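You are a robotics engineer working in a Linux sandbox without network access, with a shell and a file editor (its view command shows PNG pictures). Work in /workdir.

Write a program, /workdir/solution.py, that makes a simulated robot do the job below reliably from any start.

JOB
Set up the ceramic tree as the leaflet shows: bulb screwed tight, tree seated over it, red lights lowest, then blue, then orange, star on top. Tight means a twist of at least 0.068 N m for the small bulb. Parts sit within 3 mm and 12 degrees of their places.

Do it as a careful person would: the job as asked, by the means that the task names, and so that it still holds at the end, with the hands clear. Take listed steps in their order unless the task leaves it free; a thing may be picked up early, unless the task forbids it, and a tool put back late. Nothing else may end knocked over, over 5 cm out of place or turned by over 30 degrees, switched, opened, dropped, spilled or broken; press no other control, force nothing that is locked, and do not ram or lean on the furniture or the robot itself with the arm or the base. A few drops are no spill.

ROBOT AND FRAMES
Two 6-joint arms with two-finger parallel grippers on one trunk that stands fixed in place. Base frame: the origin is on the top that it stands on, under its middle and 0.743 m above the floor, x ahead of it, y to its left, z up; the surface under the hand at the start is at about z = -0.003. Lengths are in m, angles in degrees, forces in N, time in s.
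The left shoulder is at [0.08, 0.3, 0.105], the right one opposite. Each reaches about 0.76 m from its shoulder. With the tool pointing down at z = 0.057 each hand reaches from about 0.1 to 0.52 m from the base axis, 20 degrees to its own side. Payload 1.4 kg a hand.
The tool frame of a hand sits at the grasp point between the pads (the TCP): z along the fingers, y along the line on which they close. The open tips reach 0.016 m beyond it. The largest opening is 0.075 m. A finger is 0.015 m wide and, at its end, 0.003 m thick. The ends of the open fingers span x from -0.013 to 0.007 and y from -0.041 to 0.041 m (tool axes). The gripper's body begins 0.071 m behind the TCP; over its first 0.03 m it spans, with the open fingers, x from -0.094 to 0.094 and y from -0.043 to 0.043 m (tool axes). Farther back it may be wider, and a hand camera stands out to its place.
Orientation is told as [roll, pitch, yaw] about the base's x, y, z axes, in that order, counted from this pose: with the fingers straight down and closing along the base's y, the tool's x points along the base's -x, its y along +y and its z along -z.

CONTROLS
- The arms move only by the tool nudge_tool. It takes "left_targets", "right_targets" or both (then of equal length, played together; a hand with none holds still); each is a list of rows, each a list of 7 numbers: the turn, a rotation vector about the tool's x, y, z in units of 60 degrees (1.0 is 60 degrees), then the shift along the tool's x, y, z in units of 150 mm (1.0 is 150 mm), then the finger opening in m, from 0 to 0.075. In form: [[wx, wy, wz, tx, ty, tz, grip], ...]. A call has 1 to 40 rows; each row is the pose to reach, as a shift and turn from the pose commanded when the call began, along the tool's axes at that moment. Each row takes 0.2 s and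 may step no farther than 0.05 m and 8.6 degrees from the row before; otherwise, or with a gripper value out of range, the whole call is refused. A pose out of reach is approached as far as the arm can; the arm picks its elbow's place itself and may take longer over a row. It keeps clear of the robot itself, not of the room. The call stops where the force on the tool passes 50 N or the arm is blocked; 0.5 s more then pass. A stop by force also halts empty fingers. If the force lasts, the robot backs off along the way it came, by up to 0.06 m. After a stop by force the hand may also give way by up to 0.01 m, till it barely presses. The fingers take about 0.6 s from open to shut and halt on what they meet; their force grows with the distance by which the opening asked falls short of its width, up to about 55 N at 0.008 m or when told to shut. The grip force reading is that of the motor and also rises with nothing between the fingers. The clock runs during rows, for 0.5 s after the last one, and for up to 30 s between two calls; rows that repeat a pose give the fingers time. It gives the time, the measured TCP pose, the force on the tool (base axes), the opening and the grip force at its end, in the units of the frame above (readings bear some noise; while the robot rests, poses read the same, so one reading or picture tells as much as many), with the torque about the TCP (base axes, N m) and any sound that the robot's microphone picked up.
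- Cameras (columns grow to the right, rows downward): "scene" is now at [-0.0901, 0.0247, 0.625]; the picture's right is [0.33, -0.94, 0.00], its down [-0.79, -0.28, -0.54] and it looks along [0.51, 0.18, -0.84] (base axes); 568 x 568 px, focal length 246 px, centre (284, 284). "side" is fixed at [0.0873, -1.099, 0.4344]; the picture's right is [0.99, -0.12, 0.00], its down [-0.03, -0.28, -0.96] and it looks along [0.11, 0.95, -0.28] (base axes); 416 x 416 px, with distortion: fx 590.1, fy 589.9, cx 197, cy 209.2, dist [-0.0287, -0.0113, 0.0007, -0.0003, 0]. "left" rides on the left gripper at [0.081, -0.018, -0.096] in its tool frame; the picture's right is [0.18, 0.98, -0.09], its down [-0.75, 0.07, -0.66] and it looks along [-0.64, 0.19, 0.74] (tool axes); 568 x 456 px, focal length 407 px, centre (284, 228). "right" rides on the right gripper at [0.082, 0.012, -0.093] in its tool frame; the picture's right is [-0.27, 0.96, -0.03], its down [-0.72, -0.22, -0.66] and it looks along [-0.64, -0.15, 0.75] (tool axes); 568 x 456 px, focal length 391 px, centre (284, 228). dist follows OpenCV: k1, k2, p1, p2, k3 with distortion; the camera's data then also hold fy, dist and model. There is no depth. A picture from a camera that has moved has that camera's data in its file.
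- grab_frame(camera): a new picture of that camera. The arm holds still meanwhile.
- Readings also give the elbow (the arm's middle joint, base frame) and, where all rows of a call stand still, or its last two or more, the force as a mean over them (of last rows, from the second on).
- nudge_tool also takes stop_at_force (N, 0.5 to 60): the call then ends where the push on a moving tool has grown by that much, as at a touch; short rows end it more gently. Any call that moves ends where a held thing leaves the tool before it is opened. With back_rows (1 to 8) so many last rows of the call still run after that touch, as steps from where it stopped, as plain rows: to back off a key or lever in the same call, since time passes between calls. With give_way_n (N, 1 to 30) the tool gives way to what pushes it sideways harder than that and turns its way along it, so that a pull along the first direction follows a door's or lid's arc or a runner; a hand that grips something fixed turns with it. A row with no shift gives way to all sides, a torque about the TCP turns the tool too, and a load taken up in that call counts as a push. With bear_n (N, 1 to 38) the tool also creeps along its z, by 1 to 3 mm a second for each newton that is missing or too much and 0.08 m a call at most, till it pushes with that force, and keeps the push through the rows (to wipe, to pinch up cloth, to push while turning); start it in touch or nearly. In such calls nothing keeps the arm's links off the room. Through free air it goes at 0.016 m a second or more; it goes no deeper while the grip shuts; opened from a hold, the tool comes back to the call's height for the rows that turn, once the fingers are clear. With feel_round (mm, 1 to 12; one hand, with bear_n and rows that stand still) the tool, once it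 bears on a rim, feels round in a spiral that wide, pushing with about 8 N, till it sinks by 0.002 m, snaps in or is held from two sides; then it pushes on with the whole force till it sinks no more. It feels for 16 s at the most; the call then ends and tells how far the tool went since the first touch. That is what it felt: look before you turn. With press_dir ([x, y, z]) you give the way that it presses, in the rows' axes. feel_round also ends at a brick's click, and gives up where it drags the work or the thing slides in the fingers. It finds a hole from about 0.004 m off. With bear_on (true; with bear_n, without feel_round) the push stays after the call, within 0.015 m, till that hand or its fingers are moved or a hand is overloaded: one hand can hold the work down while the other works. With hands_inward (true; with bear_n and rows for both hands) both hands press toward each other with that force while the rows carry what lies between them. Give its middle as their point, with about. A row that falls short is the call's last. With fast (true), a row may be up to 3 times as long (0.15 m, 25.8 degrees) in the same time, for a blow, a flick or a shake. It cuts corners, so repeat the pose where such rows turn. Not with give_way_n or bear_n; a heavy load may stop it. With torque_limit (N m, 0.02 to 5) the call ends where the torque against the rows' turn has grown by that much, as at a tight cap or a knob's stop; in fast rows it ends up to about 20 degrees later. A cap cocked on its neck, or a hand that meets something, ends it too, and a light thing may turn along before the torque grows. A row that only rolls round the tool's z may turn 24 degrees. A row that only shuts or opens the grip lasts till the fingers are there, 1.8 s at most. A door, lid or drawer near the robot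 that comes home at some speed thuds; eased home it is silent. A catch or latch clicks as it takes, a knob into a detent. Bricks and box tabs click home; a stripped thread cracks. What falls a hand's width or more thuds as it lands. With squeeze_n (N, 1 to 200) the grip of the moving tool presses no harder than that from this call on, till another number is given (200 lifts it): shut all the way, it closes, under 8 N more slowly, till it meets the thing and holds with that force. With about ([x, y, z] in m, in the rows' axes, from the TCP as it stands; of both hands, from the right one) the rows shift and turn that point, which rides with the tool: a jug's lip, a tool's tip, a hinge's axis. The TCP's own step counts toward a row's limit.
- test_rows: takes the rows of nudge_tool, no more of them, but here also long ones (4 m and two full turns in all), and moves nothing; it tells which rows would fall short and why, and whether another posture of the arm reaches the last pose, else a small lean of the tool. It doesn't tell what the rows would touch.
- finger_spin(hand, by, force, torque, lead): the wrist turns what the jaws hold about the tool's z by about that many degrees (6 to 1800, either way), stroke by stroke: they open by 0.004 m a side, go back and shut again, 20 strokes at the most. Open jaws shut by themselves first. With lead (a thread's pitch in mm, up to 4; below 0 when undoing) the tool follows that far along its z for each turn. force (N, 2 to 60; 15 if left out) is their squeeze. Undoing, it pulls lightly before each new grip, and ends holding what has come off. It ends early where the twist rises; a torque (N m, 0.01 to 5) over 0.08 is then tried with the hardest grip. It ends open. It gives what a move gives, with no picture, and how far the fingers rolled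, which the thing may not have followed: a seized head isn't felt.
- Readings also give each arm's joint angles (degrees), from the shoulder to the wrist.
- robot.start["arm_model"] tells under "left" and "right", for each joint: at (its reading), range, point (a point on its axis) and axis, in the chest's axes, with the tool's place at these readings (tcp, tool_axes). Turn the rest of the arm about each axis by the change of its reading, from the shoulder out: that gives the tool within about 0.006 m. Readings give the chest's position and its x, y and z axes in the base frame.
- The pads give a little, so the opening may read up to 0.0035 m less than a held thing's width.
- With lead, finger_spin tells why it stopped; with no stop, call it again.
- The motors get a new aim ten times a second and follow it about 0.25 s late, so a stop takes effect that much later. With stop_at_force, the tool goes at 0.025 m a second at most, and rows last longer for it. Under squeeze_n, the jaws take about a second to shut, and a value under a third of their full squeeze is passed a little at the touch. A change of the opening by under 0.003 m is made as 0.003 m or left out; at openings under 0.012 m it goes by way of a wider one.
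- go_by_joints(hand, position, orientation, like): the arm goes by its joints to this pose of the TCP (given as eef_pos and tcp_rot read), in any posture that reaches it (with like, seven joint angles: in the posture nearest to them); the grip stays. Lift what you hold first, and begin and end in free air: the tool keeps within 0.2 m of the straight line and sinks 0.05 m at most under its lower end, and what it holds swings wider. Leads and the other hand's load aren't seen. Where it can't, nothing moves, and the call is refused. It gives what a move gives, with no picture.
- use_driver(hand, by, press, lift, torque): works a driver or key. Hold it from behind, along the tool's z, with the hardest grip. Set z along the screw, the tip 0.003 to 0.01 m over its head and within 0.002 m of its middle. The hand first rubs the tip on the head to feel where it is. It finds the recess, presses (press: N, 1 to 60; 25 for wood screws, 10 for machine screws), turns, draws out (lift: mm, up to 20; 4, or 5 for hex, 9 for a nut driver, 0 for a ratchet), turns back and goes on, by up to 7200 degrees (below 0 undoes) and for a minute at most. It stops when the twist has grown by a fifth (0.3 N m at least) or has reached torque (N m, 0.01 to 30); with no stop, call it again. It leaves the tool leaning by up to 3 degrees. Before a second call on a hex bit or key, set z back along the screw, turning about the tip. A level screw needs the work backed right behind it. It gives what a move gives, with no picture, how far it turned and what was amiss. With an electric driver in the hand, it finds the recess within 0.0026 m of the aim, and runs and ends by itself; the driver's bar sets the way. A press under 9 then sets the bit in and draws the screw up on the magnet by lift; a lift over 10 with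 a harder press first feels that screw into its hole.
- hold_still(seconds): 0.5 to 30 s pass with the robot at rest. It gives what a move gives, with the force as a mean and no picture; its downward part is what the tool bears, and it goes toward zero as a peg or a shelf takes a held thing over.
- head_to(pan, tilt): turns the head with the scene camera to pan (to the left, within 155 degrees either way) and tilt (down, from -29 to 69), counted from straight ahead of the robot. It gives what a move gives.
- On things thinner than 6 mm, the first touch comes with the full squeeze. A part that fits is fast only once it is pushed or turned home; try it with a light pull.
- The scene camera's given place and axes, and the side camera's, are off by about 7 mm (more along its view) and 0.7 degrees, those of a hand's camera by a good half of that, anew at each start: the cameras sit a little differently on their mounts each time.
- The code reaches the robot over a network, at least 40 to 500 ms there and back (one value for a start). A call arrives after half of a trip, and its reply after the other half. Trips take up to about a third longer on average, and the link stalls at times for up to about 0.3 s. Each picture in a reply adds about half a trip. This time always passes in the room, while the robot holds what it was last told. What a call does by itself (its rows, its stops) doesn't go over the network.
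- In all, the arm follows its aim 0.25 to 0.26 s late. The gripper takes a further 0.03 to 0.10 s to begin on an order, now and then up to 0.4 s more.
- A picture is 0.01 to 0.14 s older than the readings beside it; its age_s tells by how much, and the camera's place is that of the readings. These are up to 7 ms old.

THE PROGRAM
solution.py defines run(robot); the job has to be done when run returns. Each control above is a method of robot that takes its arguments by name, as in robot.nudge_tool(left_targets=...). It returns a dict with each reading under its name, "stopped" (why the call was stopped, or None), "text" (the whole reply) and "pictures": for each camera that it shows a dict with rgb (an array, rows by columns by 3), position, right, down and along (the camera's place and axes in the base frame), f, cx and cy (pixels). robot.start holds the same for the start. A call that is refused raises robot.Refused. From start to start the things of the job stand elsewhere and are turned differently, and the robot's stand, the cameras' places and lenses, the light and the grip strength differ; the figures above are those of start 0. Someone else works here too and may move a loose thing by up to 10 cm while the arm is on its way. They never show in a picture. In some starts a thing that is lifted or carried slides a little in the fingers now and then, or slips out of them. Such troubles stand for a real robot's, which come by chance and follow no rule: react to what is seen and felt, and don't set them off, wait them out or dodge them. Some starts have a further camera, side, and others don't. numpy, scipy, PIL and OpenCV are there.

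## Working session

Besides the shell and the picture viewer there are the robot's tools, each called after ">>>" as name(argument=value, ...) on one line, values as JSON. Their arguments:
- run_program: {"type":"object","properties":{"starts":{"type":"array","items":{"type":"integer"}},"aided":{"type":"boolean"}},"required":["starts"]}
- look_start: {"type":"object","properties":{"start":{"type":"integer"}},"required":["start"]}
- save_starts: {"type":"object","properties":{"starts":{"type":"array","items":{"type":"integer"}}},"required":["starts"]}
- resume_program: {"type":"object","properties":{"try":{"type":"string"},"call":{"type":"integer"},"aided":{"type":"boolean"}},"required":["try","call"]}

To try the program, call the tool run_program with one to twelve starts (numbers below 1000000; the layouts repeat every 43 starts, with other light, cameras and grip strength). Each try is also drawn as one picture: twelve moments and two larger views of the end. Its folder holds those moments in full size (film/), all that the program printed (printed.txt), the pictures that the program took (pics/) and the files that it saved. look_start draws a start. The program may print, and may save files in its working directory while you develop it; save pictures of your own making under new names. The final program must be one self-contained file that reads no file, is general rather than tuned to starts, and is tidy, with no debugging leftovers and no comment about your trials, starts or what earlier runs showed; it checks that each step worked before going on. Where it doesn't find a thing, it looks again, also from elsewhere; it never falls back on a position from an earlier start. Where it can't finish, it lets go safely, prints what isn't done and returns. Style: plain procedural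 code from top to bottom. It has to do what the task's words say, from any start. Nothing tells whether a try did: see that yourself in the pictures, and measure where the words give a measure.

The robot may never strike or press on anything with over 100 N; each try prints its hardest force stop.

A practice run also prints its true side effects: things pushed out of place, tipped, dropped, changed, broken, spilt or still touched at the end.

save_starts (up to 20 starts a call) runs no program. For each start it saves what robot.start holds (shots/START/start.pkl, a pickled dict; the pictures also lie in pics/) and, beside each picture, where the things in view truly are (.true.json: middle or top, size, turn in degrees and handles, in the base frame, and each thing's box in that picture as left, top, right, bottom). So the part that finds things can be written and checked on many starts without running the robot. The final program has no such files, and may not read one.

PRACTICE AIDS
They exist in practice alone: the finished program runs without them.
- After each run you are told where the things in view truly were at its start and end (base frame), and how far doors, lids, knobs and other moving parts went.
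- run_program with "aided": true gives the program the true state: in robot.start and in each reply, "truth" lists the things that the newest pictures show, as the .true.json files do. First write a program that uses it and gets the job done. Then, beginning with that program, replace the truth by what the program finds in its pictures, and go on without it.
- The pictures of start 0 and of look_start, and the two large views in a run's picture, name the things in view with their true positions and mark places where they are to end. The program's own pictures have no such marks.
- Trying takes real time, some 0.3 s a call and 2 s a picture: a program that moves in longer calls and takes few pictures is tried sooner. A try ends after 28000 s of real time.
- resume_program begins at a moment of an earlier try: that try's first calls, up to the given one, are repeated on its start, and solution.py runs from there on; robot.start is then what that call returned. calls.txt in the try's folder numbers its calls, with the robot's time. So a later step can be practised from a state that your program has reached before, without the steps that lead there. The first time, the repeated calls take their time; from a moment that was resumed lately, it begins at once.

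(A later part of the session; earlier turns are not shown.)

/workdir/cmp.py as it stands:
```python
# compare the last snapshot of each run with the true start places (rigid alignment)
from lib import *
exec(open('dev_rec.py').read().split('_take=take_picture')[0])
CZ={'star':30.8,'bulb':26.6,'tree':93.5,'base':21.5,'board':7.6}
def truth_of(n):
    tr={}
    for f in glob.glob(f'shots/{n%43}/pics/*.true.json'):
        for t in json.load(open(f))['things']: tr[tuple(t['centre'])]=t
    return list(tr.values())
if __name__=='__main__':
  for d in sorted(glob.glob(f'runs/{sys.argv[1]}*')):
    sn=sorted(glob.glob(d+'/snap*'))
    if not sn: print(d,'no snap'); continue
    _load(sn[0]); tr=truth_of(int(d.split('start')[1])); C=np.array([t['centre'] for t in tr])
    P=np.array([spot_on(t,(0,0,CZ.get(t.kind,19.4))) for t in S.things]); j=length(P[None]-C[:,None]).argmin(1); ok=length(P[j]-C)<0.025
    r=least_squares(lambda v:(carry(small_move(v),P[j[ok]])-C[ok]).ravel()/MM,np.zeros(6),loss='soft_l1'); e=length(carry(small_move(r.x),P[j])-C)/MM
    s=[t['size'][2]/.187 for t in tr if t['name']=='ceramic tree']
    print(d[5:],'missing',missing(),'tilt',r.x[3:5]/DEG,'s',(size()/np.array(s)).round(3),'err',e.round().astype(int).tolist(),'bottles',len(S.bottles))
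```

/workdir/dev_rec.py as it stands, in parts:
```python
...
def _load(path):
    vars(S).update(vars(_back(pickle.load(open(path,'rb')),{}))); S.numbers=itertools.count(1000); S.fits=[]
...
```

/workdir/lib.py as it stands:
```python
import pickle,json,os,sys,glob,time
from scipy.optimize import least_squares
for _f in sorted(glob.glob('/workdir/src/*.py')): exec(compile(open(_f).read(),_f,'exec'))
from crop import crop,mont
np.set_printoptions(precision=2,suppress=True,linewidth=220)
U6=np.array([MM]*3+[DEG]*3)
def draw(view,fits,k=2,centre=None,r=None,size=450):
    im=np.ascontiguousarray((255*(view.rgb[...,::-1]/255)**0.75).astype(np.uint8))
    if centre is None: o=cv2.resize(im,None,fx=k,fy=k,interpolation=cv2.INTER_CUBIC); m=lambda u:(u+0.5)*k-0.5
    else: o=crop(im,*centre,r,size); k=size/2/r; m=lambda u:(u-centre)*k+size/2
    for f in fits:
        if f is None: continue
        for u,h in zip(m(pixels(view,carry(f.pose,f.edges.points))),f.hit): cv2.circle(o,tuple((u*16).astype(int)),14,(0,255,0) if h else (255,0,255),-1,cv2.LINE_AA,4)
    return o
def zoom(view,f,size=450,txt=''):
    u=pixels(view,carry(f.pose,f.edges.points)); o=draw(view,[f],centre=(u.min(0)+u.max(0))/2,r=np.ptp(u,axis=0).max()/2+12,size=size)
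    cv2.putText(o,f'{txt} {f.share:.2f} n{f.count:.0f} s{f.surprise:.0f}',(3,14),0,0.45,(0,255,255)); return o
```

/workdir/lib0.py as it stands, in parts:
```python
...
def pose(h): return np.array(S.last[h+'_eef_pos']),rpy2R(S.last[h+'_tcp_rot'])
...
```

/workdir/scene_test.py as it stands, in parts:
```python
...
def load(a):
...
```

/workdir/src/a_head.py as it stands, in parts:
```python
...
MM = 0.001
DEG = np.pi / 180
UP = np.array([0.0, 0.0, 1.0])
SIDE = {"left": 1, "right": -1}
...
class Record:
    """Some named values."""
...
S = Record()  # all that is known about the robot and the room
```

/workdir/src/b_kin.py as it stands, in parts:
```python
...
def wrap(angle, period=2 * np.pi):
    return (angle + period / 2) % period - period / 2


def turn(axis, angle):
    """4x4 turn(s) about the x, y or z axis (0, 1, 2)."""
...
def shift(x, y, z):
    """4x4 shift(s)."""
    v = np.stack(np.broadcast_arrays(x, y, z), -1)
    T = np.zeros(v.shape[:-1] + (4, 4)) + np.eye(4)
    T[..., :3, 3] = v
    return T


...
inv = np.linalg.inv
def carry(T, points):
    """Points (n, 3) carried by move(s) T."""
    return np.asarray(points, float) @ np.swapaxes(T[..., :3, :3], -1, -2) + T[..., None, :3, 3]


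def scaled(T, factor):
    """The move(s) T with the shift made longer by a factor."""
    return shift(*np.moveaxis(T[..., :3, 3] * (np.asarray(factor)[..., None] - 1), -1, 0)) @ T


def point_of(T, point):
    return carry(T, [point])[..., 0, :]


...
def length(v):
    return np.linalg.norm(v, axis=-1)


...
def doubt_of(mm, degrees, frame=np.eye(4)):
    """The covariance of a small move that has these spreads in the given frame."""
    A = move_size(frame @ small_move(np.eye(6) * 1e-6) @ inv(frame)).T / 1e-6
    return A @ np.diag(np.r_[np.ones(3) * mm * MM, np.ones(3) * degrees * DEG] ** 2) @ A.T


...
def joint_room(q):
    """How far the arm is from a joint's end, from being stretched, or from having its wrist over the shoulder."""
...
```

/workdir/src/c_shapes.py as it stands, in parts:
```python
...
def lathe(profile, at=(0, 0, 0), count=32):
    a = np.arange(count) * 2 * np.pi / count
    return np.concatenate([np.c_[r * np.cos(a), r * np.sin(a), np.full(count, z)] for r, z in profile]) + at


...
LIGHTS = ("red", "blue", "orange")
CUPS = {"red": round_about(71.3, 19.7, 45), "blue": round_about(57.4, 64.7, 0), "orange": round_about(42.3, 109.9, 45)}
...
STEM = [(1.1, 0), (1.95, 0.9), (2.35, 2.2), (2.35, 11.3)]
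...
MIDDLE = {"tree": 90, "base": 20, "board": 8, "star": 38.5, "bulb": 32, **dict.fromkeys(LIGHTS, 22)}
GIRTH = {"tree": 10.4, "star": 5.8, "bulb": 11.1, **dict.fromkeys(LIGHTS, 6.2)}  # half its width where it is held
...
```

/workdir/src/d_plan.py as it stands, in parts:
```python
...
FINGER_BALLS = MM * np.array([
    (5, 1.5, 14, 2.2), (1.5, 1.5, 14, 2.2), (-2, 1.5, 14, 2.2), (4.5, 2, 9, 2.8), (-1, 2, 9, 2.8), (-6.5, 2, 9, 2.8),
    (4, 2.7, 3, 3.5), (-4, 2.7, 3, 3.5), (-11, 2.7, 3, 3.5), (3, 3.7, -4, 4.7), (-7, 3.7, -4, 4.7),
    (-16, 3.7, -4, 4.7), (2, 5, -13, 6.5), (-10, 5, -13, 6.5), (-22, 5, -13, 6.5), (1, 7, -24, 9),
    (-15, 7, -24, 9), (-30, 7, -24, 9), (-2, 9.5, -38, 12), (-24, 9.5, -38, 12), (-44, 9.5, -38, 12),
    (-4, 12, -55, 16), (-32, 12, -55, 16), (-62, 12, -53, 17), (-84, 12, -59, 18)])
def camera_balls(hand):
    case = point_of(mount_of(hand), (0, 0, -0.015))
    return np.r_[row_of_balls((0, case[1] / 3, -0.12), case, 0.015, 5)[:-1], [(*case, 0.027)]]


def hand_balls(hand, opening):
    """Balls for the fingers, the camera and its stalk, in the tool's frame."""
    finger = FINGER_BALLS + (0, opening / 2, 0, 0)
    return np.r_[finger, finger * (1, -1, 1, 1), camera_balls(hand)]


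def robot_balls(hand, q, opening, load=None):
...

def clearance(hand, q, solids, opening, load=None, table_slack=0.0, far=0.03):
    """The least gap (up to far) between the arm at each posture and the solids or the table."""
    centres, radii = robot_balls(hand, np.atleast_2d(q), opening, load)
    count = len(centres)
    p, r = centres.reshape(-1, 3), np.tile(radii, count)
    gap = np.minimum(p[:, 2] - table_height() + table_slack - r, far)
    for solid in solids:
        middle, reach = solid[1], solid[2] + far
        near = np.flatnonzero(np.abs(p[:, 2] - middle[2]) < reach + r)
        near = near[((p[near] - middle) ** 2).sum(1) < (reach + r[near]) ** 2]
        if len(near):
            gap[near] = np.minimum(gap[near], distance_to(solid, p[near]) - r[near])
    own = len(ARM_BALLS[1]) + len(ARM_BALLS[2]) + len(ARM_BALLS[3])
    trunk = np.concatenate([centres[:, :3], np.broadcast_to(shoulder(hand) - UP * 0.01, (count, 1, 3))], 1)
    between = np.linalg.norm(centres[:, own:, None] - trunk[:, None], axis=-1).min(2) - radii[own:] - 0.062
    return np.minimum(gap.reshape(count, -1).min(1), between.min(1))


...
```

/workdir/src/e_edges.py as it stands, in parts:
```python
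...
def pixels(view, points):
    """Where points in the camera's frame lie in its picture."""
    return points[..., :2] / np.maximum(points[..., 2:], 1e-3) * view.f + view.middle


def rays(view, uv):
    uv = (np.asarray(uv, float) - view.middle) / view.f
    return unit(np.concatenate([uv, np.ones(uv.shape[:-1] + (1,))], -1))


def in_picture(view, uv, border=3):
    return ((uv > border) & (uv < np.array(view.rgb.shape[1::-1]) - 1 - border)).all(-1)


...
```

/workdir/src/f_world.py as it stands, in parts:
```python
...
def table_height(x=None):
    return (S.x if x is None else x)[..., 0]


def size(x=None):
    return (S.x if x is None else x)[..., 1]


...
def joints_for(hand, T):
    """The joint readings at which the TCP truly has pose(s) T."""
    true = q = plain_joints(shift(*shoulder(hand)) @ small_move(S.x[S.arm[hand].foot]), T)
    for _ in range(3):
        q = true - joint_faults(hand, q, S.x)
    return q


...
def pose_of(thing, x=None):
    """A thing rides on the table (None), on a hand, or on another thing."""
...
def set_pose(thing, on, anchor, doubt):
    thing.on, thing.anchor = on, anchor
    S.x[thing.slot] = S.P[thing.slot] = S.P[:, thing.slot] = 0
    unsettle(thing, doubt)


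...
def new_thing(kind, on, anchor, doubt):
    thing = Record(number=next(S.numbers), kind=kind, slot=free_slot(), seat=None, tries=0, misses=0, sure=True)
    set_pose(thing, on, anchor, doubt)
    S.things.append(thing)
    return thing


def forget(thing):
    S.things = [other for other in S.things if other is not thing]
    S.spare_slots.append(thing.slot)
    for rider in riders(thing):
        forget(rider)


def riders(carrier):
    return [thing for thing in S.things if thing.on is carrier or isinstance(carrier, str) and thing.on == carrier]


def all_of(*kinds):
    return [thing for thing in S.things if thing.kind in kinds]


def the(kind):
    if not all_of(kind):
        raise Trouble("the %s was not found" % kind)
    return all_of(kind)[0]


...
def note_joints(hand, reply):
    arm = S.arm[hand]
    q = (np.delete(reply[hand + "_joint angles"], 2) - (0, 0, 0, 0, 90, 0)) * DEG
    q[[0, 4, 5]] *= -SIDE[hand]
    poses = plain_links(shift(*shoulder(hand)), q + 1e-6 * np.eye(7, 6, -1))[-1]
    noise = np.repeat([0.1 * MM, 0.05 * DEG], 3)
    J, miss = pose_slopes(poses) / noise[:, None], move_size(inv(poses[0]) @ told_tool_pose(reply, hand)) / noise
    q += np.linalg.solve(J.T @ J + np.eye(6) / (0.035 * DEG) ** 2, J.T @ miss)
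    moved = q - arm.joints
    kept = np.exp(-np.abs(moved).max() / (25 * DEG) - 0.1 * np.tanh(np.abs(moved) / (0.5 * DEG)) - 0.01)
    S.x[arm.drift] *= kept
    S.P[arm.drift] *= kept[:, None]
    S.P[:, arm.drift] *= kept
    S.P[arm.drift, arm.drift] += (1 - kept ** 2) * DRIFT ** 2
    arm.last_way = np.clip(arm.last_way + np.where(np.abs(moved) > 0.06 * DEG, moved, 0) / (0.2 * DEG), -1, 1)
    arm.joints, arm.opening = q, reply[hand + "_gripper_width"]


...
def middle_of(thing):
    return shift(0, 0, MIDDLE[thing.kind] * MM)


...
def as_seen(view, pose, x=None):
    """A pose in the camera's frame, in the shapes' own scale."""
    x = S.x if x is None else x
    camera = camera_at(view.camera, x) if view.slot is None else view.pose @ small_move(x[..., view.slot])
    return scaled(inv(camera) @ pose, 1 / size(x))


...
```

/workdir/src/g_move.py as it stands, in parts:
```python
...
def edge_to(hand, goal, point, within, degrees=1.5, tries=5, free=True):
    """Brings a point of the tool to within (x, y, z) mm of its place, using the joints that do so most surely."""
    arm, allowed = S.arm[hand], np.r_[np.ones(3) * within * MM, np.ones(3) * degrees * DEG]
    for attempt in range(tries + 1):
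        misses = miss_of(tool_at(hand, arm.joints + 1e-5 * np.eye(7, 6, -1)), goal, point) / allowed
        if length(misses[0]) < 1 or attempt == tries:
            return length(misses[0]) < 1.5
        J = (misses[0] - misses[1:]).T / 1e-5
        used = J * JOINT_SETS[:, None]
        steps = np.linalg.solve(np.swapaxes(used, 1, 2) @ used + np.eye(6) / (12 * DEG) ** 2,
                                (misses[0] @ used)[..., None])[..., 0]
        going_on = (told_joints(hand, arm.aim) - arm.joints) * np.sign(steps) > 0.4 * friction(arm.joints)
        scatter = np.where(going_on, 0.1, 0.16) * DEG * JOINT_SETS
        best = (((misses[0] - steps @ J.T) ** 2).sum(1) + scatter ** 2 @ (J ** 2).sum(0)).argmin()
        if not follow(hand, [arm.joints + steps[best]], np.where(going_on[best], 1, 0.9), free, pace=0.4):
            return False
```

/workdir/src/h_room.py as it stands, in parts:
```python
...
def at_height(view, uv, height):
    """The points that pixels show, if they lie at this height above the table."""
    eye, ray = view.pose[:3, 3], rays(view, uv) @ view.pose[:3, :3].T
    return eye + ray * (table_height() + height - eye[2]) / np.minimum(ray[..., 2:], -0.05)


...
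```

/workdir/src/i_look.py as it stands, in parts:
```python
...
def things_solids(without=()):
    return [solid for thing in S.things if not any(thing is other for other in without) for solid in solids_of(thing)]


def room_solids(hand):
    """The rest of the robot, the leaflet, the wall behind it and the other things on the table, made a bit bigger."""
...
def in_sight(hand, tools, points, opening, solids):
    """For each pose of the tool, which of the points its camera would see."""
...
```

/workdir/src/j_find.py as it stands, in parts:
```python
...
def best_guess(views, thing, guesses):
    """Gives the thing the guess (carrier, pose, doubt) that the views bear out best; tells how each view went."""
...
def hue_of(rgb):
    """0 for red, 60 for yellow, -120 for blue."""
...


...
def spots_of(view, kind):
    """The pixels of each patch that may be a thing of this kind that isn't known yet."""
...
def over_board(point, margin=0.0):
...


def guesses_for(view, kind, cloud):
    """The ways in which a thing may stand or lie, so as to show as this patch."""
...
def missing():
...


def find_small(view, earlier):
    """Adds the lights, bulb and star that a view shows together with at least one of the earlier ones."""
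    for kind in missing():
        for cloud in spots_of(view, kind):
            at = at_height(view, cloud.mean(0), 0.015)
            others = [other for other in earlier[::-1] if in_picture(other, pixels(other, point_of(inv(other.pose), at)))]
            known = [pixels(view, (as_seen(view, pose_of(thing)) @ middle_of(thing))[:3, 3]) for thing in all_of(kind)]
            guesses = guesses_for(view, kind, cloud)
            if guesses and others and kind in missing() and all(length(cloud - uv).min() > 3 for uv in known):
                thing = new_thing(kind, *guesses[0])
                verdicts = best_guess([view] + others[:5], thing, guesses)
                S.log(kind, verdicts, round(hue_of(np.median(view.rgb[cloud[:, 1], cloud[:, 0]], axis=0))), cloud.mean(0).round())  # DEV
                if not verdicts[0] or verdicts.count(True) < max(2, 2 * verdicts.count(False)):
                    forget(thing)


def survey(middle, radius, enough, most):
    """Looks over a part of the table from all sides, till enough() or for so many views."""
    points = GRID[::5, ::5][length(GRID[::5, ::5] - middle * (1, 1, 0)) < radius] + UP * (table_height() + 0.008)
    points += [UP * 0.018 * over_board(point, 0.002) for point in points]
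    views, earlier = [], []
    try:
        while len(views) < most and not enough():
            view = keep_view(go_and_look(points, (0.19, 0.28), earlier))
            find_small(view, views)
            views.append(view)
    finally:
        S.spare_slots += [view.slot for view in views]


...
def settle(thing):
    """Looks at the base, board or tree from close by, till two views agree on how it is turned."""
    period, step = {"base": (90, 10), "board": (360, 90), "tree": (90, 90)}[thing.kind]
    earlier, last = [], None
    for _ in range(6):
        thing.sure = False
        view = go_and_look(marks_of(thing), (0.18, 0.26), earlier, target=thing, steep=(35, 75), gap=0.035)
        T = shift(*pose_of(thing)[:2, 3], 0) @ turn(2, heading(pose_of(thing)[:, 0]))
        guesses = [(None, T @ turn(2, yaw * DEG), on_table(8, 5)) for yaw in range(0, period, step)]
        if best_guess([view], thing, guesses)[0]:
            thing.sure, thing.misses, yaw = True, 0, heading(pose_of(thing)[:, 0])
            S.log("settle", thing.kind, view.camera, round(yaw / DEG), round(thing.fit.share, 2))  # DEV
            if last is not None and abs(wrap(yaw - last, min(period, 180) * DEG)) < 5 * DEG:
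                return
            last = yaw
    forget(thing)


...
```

View /workdir/view/a.png

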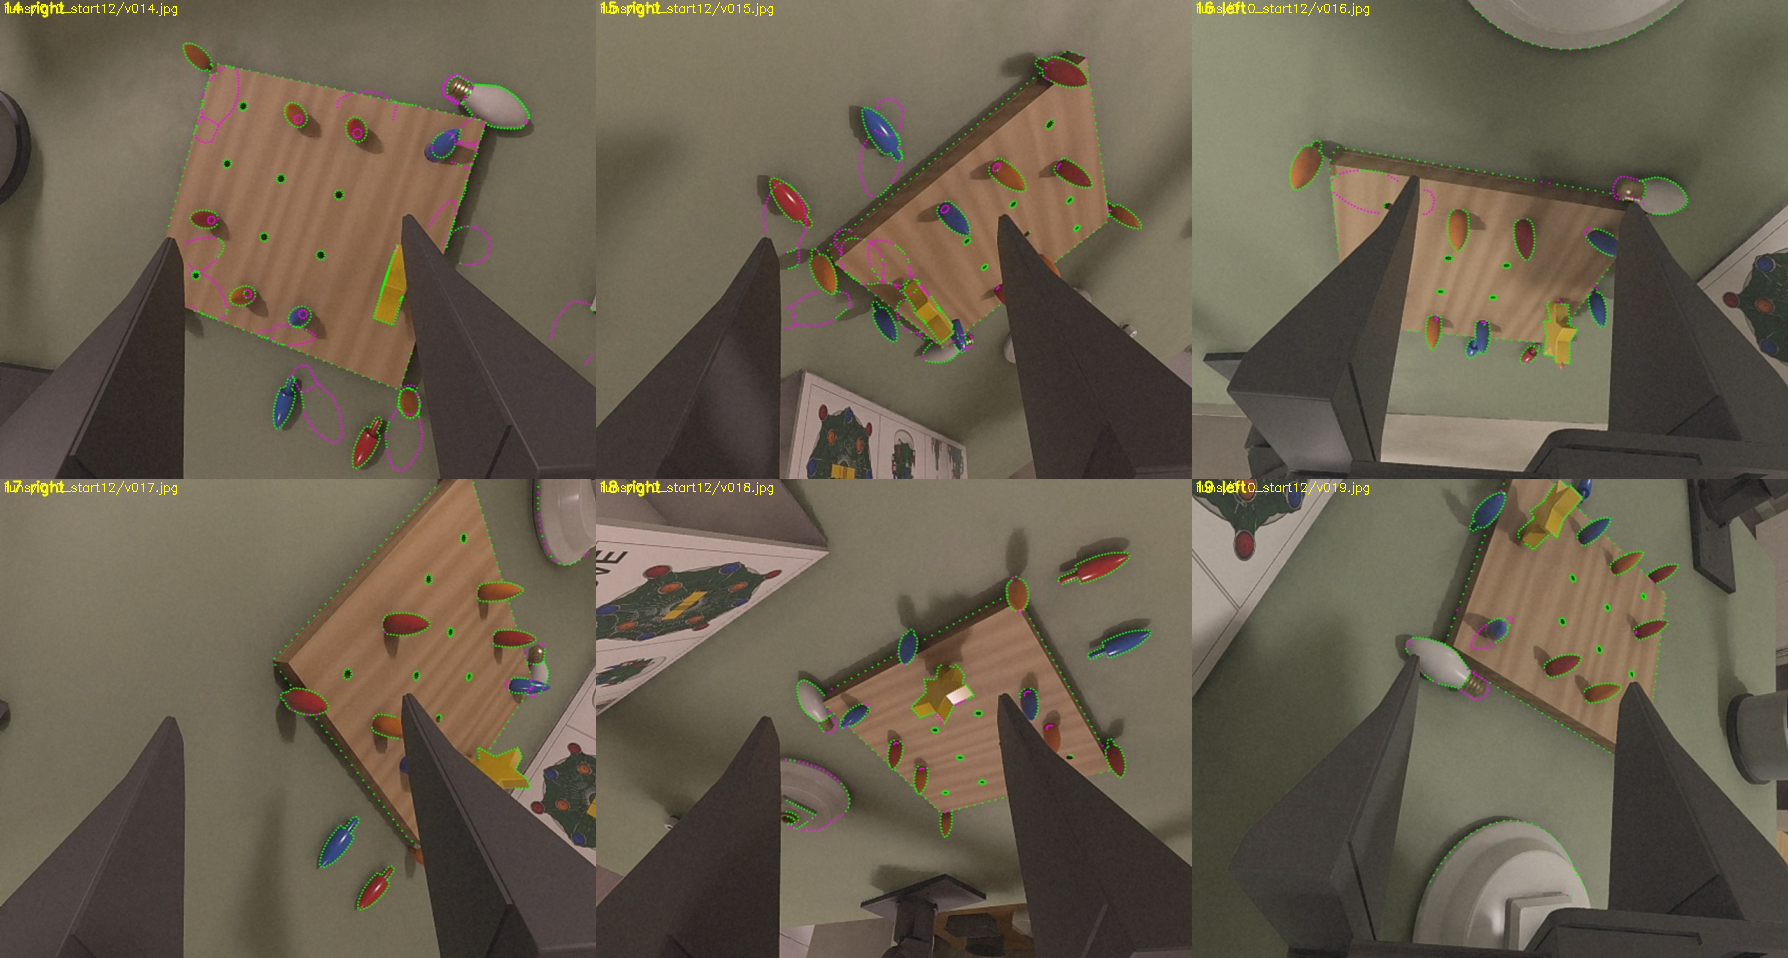

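```bash
cd /workdir && python - <<'E'
p='src/j_find.py'; s=open(p).read()
a=s.index('def find_small'); b=s.index('def survey')
s=s[:a]+'''def leaning_guesses(view, kind, cloud, others):
    """The ways in which a thing may lean, at the place where this patch and one in another view meet."""
    eye, ray = view.pose[:3, 3], view.pose[:3, :3] @ rays(view, cloud.mean(0))
    meetings = []
    for other in others:
        for patch in other.spots.get(kind, []):
            both = np.c_[ray, -other.pose[:3, :3] @ rays(other, patch.mean(0))]
            far = np.linalg.lstsq(both, other.pose[:3, 3] - eye, rcond=None)[0]
            meetings.append((length(eye + both @ far - other.pose[:3, 3]), *(eye + ray * far[0] - UP * table_height())))
    miss, x, y, z = min(meetings, default=(1, 0, 0, 0))
    if miss > 3 * MM or not 0 < z < 0.27:
        return []
    doubt = doubt_of(3, np.array([18, 18, 1]), shift(0, 0, MIDDLE[kind] * MM))
    return [(None, shift(x, y, z) @ turn(2, yaw * DEG) @ turn(1, tilt * DEG) @ shift(0, 0, -MIDDLE[kind] * MM * size()), doubt)
            for tilt, step in [(0, 360), (35, 60), (75, 45), (115, 45), (160, 120)] for yaw in range(0, 360, step)]


def find_small(view, earlier):
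    """Adds the lights, bulb and star that a view shows together with at least one of the earlier ones."""
    view.spots = {}
    for kind in missing():
        view.spots[kind] = spots_of(view, kind)
        for cloud in view.spots[kind]:
            at = at_height(view, cloud.mean(0), 0.015)
            others = [other for other in earlier[::-1]
                      if in_picture(other, pixels(other, point_of(inv(other.pose), at)), -40)][:5]
            known = [pixels(view, (as_seen(view, pose_of(thing)) @ middle_of(thing))[:3, 3]) for thing in all_of(kind)]
            if not others or kind not in missing() or any(length(cloud - uv).min() < 3 for uv in known):
                continue
            for guesses in filter(None, [guesses_for(view, kind, cloud), leaning_guesses(view, kind, cloud, others)]):
                thing = new_thing(kind, *guesses[0])
                verdicts = best_guess([view] + others, thing, guesses)
                if verdicts[0] and verdicts.count(True) >= max(2, 2 * verdicts.count(False)):
                    S.log("found", kind, thing.number, verdicts, round(hue_of(np.median(view.rgb[cloud[:, 1], cloud[:, 0]], axis=0))))  # DEV
                    break
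                forget(thing)


'''+s[b:]
s=s.replace('''            S.log("settle", thing.kind, view.camera, round(yaw / DEG), round(thing.fit.share, 2))  # DEV
''','''            S.log("settle", thing.kind, view.camera, round(yaw / DEG))  # DEV
''')
open(p,'w').write(s)

p='src/d_plan.py'; s=open(p).read()
s=s.replace('''def clearance(hand, q, solids, opening, load=None, table_slack=0.0, far=0.03):
    """The least gap (up to far) between the arm at each posture and the solids or the table."""''','''def clearance(hand, q, solids, opening, load=None, tip_slack=0.0, far=0.03):
    """The least gap (up to far) between the arm at each posture and the solids or the table.

    tip_slack is added to the gap between the fingertips and the table."""''')
s=s.replace("gap = np.minimum(p[:, 2] - table_height() + table_slack - r, far)","gap = p[:, 2] - table_height() - r\n    gap = np.minimum(gap + np.where((r < 0.004) & (gap > 0), tip_slack, 0), far)")
s=s.replace('''    finger = FINGER_BALLS + (0, opening / 2, 0, 0)
    return np.r_[finger, finger * (1, -1, 1, 1), camera_balls(hand)]''','''    finger = FINGER_BALLS + (0, opening / 2, 0, 0)
    balls = np.r_[finger, finger * (1, -1, 1, 1), camera_balls(hand)]
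    balls[:, 3] += 0.02 * length(balls[:, [0, 2]] - (0, 0.014))  # the farther from the tips, the less exactly it goes
    return balls''')
open(p,'w').write(s)
p='src/f_world.py'; s=open(p).read()
s=s.replace('''    arm.joints, arm.opening = q, reply[hand + "_gripper_width"]
''','''    arm.joints, arm.width = q, reply[hand + "_gripper_width"]
    arm.opening = max([arm.width] + [2 * GIRTH[thing.kind] * MM * size() for thing in riders(hand)])
''')
open(p,'w').write(s)
p='src/g_move.py'; s=open(p).read()
s=s.replace('''        best = (((misses[0] - steps @ J.T) ** 2).sum(1) + scatter ** 2 @ (J ** 2).sum(0)).argmin()
''','''        best = (((misses[0] - steps @ J.T) ** 2).sum(1) + scatter ** 2 @ (J ** 2).sum(0)
                + 1e6 * (joint_room(arm.joints + steps) < min(joint_room(arm.joints), 0))).argmin()
''')
open(p,'w').write(s)
E
cat > src/k_grasp.py <<'E'

# ---------------------------------------------------------------- choosing how to hold a thing
# A hold is the tool's pose in the thing's frame. Costs are in rough units; inf means that it can't be done.

LIFT = {"tree": 0.06, "star": 0.022, "bulb": 0.024, **dict.fromkeys(LIGHTS, 0.022)}  # how far it goes straight up
SPARE = 0.013  # how much wider than a thing the fingers open for it


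def holds_for(kind):
    """Holds across the thing: height on it, point of the pads (x, z) and lean of the tool from its axis."""
    spots = {"tree": [(176, 0, 5, 0)], "star": [(41, 0, 7, 0), (46, 0, 10, 0.4)],
             "bulb": [(32, 0, 8, 0), (32, 0, 11, 0.5)]}.get(
        kind, [(21, 1, 10, 0), (23, 1, 11.5, 0.3), (20, -1, 12.5, 0.4), (20, 3, 12.5, 0.4)])
    holds, costs = [], []
    for (height, x, z, cost), lean in itertools.product(spots, range(-100, 101, 10)):
        holds.append(shift(0, 0, height * MM * size()) @ turn(1, np.pi + lean * DEG) @ shift(-x * MM, 0, -z * MM))
        end_on = np.exp(-((lean - 38) / 14) ** 2) * (kind in LIGHTS)  # the camera would look along its axis
        costs.append(cost + 1.5 * end_on + 0.004 * abs(lean) + 3 * (kind == "bulb" and lean != 0))
    return np.array(holds), np.array(costs)


def spins_for(kind, seated=False):
    """The turns about its own axis that make no difference to a thing."""
    step = {"star": 90 if seated else 180, "tree": 90 if seated else 10}.get(kind, 15)
    return turn(2, np.arange(0, 360, step) * DEG)


def work_cost(hand, tools, opening, lift, without, sights):
    """What it costs to go down to, and up from, each pose of the tool, while seeing some points."""
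    shape, tools = tools.shape[:-2], tools.reshape(-1, 4, 4)
    raised = shift(0, 0, np.array([0, 0.5, 1]) * lift)[:, None] @ tools
    q = joints_for(hand, raised)
    room = joint_room(q).min(0)
    cost = np.where(room > 2.5 * DEG, 1.5 * np.clip(1 - room / (14 * DEG), 0, 1) ** 2, np.inf)
    things = things_solids(without)
    for level, solids, least, plenty in [(0, things, 1.2, 9), (2, things, 1.2, 9), (1, things, 1.2, 9),
                                         (1, room_solids(hand), 2, 9)]:
        left = np.flatnonzero(np.isfinite(cost))
        if len(left):
            gap = clearance(hand, q[level, left], solids, opening, tip_slack=0.007, far=0.01) / MM
            cost[left] += np.where(gap > least, 2.5 * (np.maximum(plenty - gap, 0) / (plenty - least)) ** 2, np.inf)
    left = np.flatnonzero(np.isfinite(cost))
    if len(left):
        cost[left] += 1 - in_sight(hand, raised[2, left], sights, opening, things).mean(1)
    return cost.reshape(shape)


def opening_for(kind):
    return 2 * GIRTH[kind] * MM * size() + SPARE


def cost_table(hand, kind, T, holds, without, seated=False, opening=None):
    """The cost of each hold (rows) and spin (columns) of a thing that has the pose T."""
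    tools = T @ spins_for(kind, seated) @ holds[:, None]
    heights = (165, 187) if kind == "tree" else (13, 16) if seated else (13, 1.5 * MIDDLE[kind])
    sights = carry(T, lathe([(4, z) for z in heights], count=3) * MM * size())
    return work_cost(hand, tools, opening or opening_for(kind), LIFT[kind], without, sights)


def seat_pose(seat):
    """A seat is a pose on a thing, in that thing's scale, or on the table."""
    if seat.on is None:
        return shift(0, 0, table_height()) @ seat.anchor
    return pose_of(seat.on) @ scaled(seat.anchor, size())


def best_moves(things, seats):
    """For each thing (rows) and seat (columns) the cheapest way to take it there, as (cost, hand, hold)."""
    kind = things[0].kind
    holds, hold_costs = holds_for(kind)
    moves = [[(np.inf, None, None)] * len(seats) for _ in things]
    for hand in SIDE:
        giving = [cost_table(hand, kind, seat_pose(seat), holds, things[:len(things) == 1], True).min(1) for seat in seats]
        for row, thing in zip(moves, things):
            taking = cost_table(hand, kind, pose_of(thing), holds, [thing])
            taking += S.random.uniform(0, 0.6 * thing.tries, taking.shape) + 0.5 * thing.tries
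            for k in range(len(seats)):
                total = taking + (giving[k] + hold_costs)[:, None]
                i, j = np.unravel_index(total.argmin(), total.shape)
                if total[i, j] < row[k][0]:
                    row[k] = total[i, j], hand, spins_for(kind)[j] @ holds[i]
    return moves


def seats_for(kind):
    """The places where things of this kind belong."""
    if kind in ("bulb", "tree"):
        on, places = the("base"), [(0, 0, 29.5 if kind == "tree" else 33)]
    else:
        on, places = the("tree"), [(x, y, z - STEM[-1][1]) for x, y, z in CUPS.get(kind, [(0, 0, 187)])]
    return [Record(name=(kind, k), on=on, anchor=shift(*np.array(place) * MM)) for k, place in enumerate(places)]

E
cat > feas.py <<'E'
from cmp import *
def lean(H): return round(wrap(np.arctan2(-H[2,0],H[2,2])-np.pi)/DEG)
def desc(t):
    T=pose_of(t); return 'lie' if T[2,2]<.5 else 'hole' if over_board(T[:3,3]) else 'stand'
def show(m): return '%4.1f%s%-4d'%(m[0],m[1][0],lean(m[2])) if m[1] else '    -    '
if __name__=='__main__':
  for d in sum([sorted(glob.glob(f'runs/{a}*')) for a in sys.argv[1:]],[]):
    _load(sorted(glob.glob(d+'/snap*'))[0]); t0=time.time(); o=d[9:]+' '
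    for kind in ('bulb','tree')+LIGHTS+('star',):
        th=all_of(kind); seats=seats_for(kind)
        if not th: o+=kind+' none '; continue
        M=best_moves(th,seats)
        if kind in LIGHTS: o+='\n  '+kind[0]+' '+' | '.join(desc(t)[0]+''.join(show(m) for m in r) for t,r in zip(th,M))
        else: o+=' %s %s %s'%(kind,desc(th[0]),show(M[0][0]))
        for t,s_ in zip(th,seats): set_pose(t,s_.on,s_.anchor,doubt_of(1,1))
    print(o,'%.0fs'%(time.time()-t0))
E
python feas.py 010
```

```text
Traceback (most recent call last):
  File "/workdir/feas.py", line 8, in <module>
    _load(sorted(glob.glob(d+'/snap*'))[0]); t0=time.time(); o=d[9:]+' '
    ^^^^^
NameError: name '_load' is not defined. Did you mean: 'float'?
```

```bash
cd /workdir && sed -i 's/^CZ=/load=_load; S.log=print; S.snap=lambda n:0\nCZ=/' cmp.py && sed -i 's/    _load(sorted/    load(sorted/' feas.py && python feas.py 010
```

```text
start0  bulb hole  0.0l0    tree stand  0.5l-40 
  r l    -     2.1r-60  1.0r-60  2.1r50   | h 0.7l10   0.7l10   0.9l10   0.9l10   | s 3.6l20   3.6l20   6.2l30   4.1r20   | h 0.8l10   0.8l10   0.9l10   0.9l10  
  b l    -        -     3.0r-70  0.9r60   | l    -        -        -        -     | l    -        -     1.8r-60  0.7r-70  | l    -        -        -        -    
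  o h 1.2l-50  0.9l-30  0.9r-30  1.4l-10  | h 1.3l-40  0.9l-30  0.9r-30  3.1r-40  | h 1.3l-40  0.9l-30  0.9r-30  1.4l-10  | s    -     4.0r-40  1.9r-30  4.0r-40  star hole  0.2l-40  3s
start12  bulb lie     -     tree stand  0.2l-40 
  r h 1.1l10   1.4l-40  1.1l10   1.7l0    | h 1.1l10   1.3l-40  1.1l10   1.7l0    | s 3.1l0    2.4l-40  1.2r-40  3.3l0    | l    -     6.5r-60  2.5r-60  2.9r-60 
  b l    -        -     1.5r-70  1.2r70   | h 2.7l-10  1.4l-40  1.4l-40  1.3r-40  | s    -        -        -        -    
  o s 2.0l-10  0.5l-30  0.6l-40  1.2l-10  | h 2.5l-10  1.2l-30  1.1l10   1.5l-10  | s 4.8l-40  0.5l-30  0.6r-40  2.5r-40  | h 2.5l-10  1.2l-30  1.1l10   1.5l-10  star hole  0.2l-40  3s
start13  bulb lie     -     tree stand  0.2l-50 
  r s 2.0l10   0.7l-40  1.7l-40  2.4r10   | h 1.2l10   1.4l-40  1.4r-40  1.3r10   | s    -     3.2r30   0.7r-40  1.3r20   | s    -     1.6l-40  0.7r-40  1.0r10  
  b h    -     1.4l20   1.0l10   1.4r-40  | h    -     1.4l-40  1.1l10   1.4r-40  | h    -     1.4l-40  1.4r-40  1.4r-40  | h    -     1.4l-40  1.3r20   1.4r-40 
  o s 3.5l-40  1.3l-40  1.8l-40  4.1r-40  | h 2.5l-50  1.2l-30  1.2r-30  2.9r40   | s 3.2l-50  0.8l-30  0.9r-40  2.3r-40  | h 2.5l-50  1.2l-30  1.2r-30  2.9r30   star hole  0.2r-50  3s
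start26  bulb hole  0.0l0    tree stand  0.2l-40 
  r h 1.0l-40  0.6r10   1.0r-40  0.6l10   | l    -        -        -        -     | h 1.0l-40  0.6r10   1.0r-40  0.7l10   | h 1.0l-40  0.7r10   1.1r-40  1.0l20  
  b l    -     0.7r-70  0.7r-80  1.0r-70  | h 0.9l20   0.6l10   1.0r-40  1.7r-50  | l    -     1.5r-80  1.3r-80  2.4r-80  | l 1.2l60   1.2r-70  0.9r-80  1.4r-70 
  o h 0.9l-30  0.9r-30  1.0r-40  4.5l20   | l 2.8r60   0.7r-80  0.7r-80  6.7r60   | l    -        -        -        -     | l    -        -        -        -     star hole  0.2l-40  3s
```

```bash
cd /workdir && cat > why.py <<'E'
from feas import *
def why(kind,T,without,seated,n=4):
    holds,hc=holds_for(kind); print(kind,T[:3,3]/MM,'axis',T[:3,2],'leaflet',point_of(inv(S.leaflet),T[:3,3])[:2]/MM)
    for hand in SIDE:
        sp=spins_for(kind,seated); tools=(T@sp@holds[:,None]).reshape(-1,4,4); raised=shift(0,0,np.array([0,.5,1])*LIFT[kind])[:,None]@tools
        q=joints_for(hand,raised); room=joint_room(q).min(0); ok=np.flatnonzero(room>2.5*DEG)
        if not len(ok): print(' ',hand,'no reach'); continue
        op=opening_for(kind); tb=clearance(hand,q[0,ok],[],op,tip_slack=.007)/MM
        g=np.min([clearance(hand,q[l,ok],things_solids(without),op,tip_slack=.007) for l in range(3)],0)/MM; r=clearance(hand,q[1,ok],room_solids(hand),op,tip_slack=.007)/MM
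        print(' ',hand,'reach',len(ok),'table',(tb>1.2).sum(),'things',(g>1.2).sum(),'room',(r>2).sum(),'both',((g>1.2)&(r>2)).sum(),'leans',sorted({lean(holds[i//len(sp)]) for i in ok[(g>1.2)&(r>2)]}),'best',[(lean(holds[ok[i]//len(sp)]),int(ok[i]%len(sp)),round(g[i]),round(r[i])) for i in np.argsort(-np.minimum(g,r))[:n]])
def seat_upto(last):
    for kind in ('bulb','tree')+LIGHTS:
        if kind==last: return
        for t,s_ in zip(all_of(kind),seats_for(kind)): set_pose(t,s_.on,s_.anchor,doubt_of(1,1))
def snap(d): load(sorted(glob.glob(f'runs/{d}/snap*'))[0])
if __name__=='__main__':
    snap('010_start13'); t=the('bulb'); why('bulb',pose_of(t),[t],False); seat_upto('blue'); why('blue',seat_pose(seats_for('blue')[0]),[],True)
    snap('010_start12'); t=the('bulb'); why('bulb',pose_of(t),[t],False); seat_upto('blue'); t=all_of('blue')[2]; why('blue',pose_of(t),[t],False)
    snap('010_start0'); seat_upto('blue')
    for t in all_of('blue')[1::2]: why('blue',pose_of(t),[t],False)
    snap('010_start26'); seat_upto('red'); t=all_of('red')[1]; why('red',pose_of(t),[t],False); seat_upto('orange')
    for t in all_of('orange')[2:]: why('blue',pose_of(t),[t],False)
E
python why.py
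```

```text
bulb [ 395.36 -106.91    3.8 ] axis [ 0.1   0.99 -0.01] leaflet [ -73.08 -313.6 ]
  left reach 228 table 7 things 0 room 49 both 0 leans [] best [(90, 4, -9, 13), (60, 6, -10, 22), (70, 6, -10, 23), (70, 6, -10, 20)]
  right reach 60 table 11 things 0 room 40 both 0 leans [] best [(-100, 19, -5, 9), (-100, 19, -8, 9), (-90, 18, -8, 22), (-90, 17, -9, 17)]
blue [426.06  75.09  74.17] axis [ 0. -0.  1.] leaflet [ -65.46 -129.19]
  left reach 386 table 354 things 0 room 346 both 0 leans [] best [(60, 5, 0, 5), (60, 5, -1, 7), (-80, 17, -1, 17), (-80, 17, -1, 18)]
  right reach 303 table 251 things 0 room 253 both 0 leans [] best [(-80, 7, -1, 1), (-80, 7, -1, 1), (-80, 7, -2, 0), (-70, 7, -2, 11)]
bulb [392.91  33.24   9.01] axis [ 0.89 -0.42 -0.17] leaflet [-128.36 -117.41]
  left reach 10 table 1 things 0 room 4 both 0 leans [] best [(-100, 16, -4, 6), (-100, 17, -6, 13), (-100, 16, -6, 5), (-100, 15, -7, -7)]
  right reach 94 table 9 things 0 room 28 both 0 leans [] best [(100, 6, -6, 24), (90, 6, -7, 3), (90, 6, -8, 2), (-90, 19, -9, 5)]
blue [400.98 -90.    -7.8 ] axis [0.   0.01 1.  ] leaflet [ -83.84 -232.61]
  left reach 369 table 150 things 1 room 168 both 1 leans [-20] best [(-20, 23, 2, 30), (20, 4, 1, 26), (-20, 23, 1, 30), (-20, 23, 1, 30)]
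  right reach 670 table 413 things 38 room 462 both 28 leans [-30, -20, -10, 0, 10, 20] best [(-10, 23, 6, 30), (0, 23, 6, 13), (-10, 23, 5, 30), (0, 23, 5, 16)]
blue [271.12  16.6    1.9 ] axis [-0.04  1.   -0.02] leaflet [-210.35  -91.55]
  left reach 322 table 16 things 0 room 155 both 0 leans [] best [(100, 3, -12, 10), (100, 3, -13, 11), (100, 3, -14, 10), (100, 3, -15, 9)]
  right reach 90 table 10 things 0 room 67 both 0 leans [] best [(-100, 14, -22, -4), (-100, 14, -23, -3), (-100, 19, -24, 16), (-100, 14, -25, -1)]
blue [182.2   28.82   2.15] axis [ 0.11  0.99 -0.04] leaflet [-297.86  -71.59]
  left reach 309 table 14 things 0 room 123 both 0 leans [] best [(100, 6, -1, 20), (100, 5, -1, 14), (90, 5, -1, 14), (90, 5, -1, 15)]
  right reach 81 table 9 things 0 room 48 both 0 leans [] best [(-100, 15, -9, -14), (-100, 16, -14, 8), (-100, 15, -8, -14), (-100, 16, -14, 6)]
red [ 376.14 -119.89    1.15] axis [ 1.   -0.04 -0.  ] leaflet [ -94.57 -368.67]
  left reach 95 table 0 things 0 room 25 both 0 leans [] best [(-100, 17, -2, 16), (-90, 16, -4, 14), (-90, 16, -4, 14), (-100, 16, -5, 13)]
  right reach 96 table 10 things 10 room 79 both 10 leans [-100, -90, -80] best [(-90, 18, 10, 21), (-90, 18, 10, 21), (-80, 18, 10, 21), (-100, 18, 9, 20)]
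blue [235.49   6.46   1.22] axis [-0.18  0.98 -0.01] leaflet [-223.24 -230.14]
  left reach 305 table 16 things 1 room 167 both 1 leans [90] best [(90, 6, 2, 21), (100, 6, 0, 21), (90, 6, 0, 18), (90, 6, -1, 21)]
  right reach 113 table 10 things 0 room 72 both 0 leans [] best [(-100, 16, -5, 13), (-100, 16, -5, 13), (-100, 16, -6, 12), (-100, 16, -7, 11)]
blue [135.7    8.32   1.37] axis [-0.81 -0.59 -0.01] leaflet [-322.45 -219.28]
  left reach 208 table 26 things 26 room 12 both 3 leans [100] best [(100, 6, 4, 5), (100, 6, 4, 6), (100, 6, 3, 10), (90, 6, 5, 1)]
  right reach 429 table 18 things 18 room 52 both 0 leans [] best [(90, 5, -1, -3), (90, 5, -1, -3), (90, 5, -2, -4), (90, 4, -4, 12)]
```

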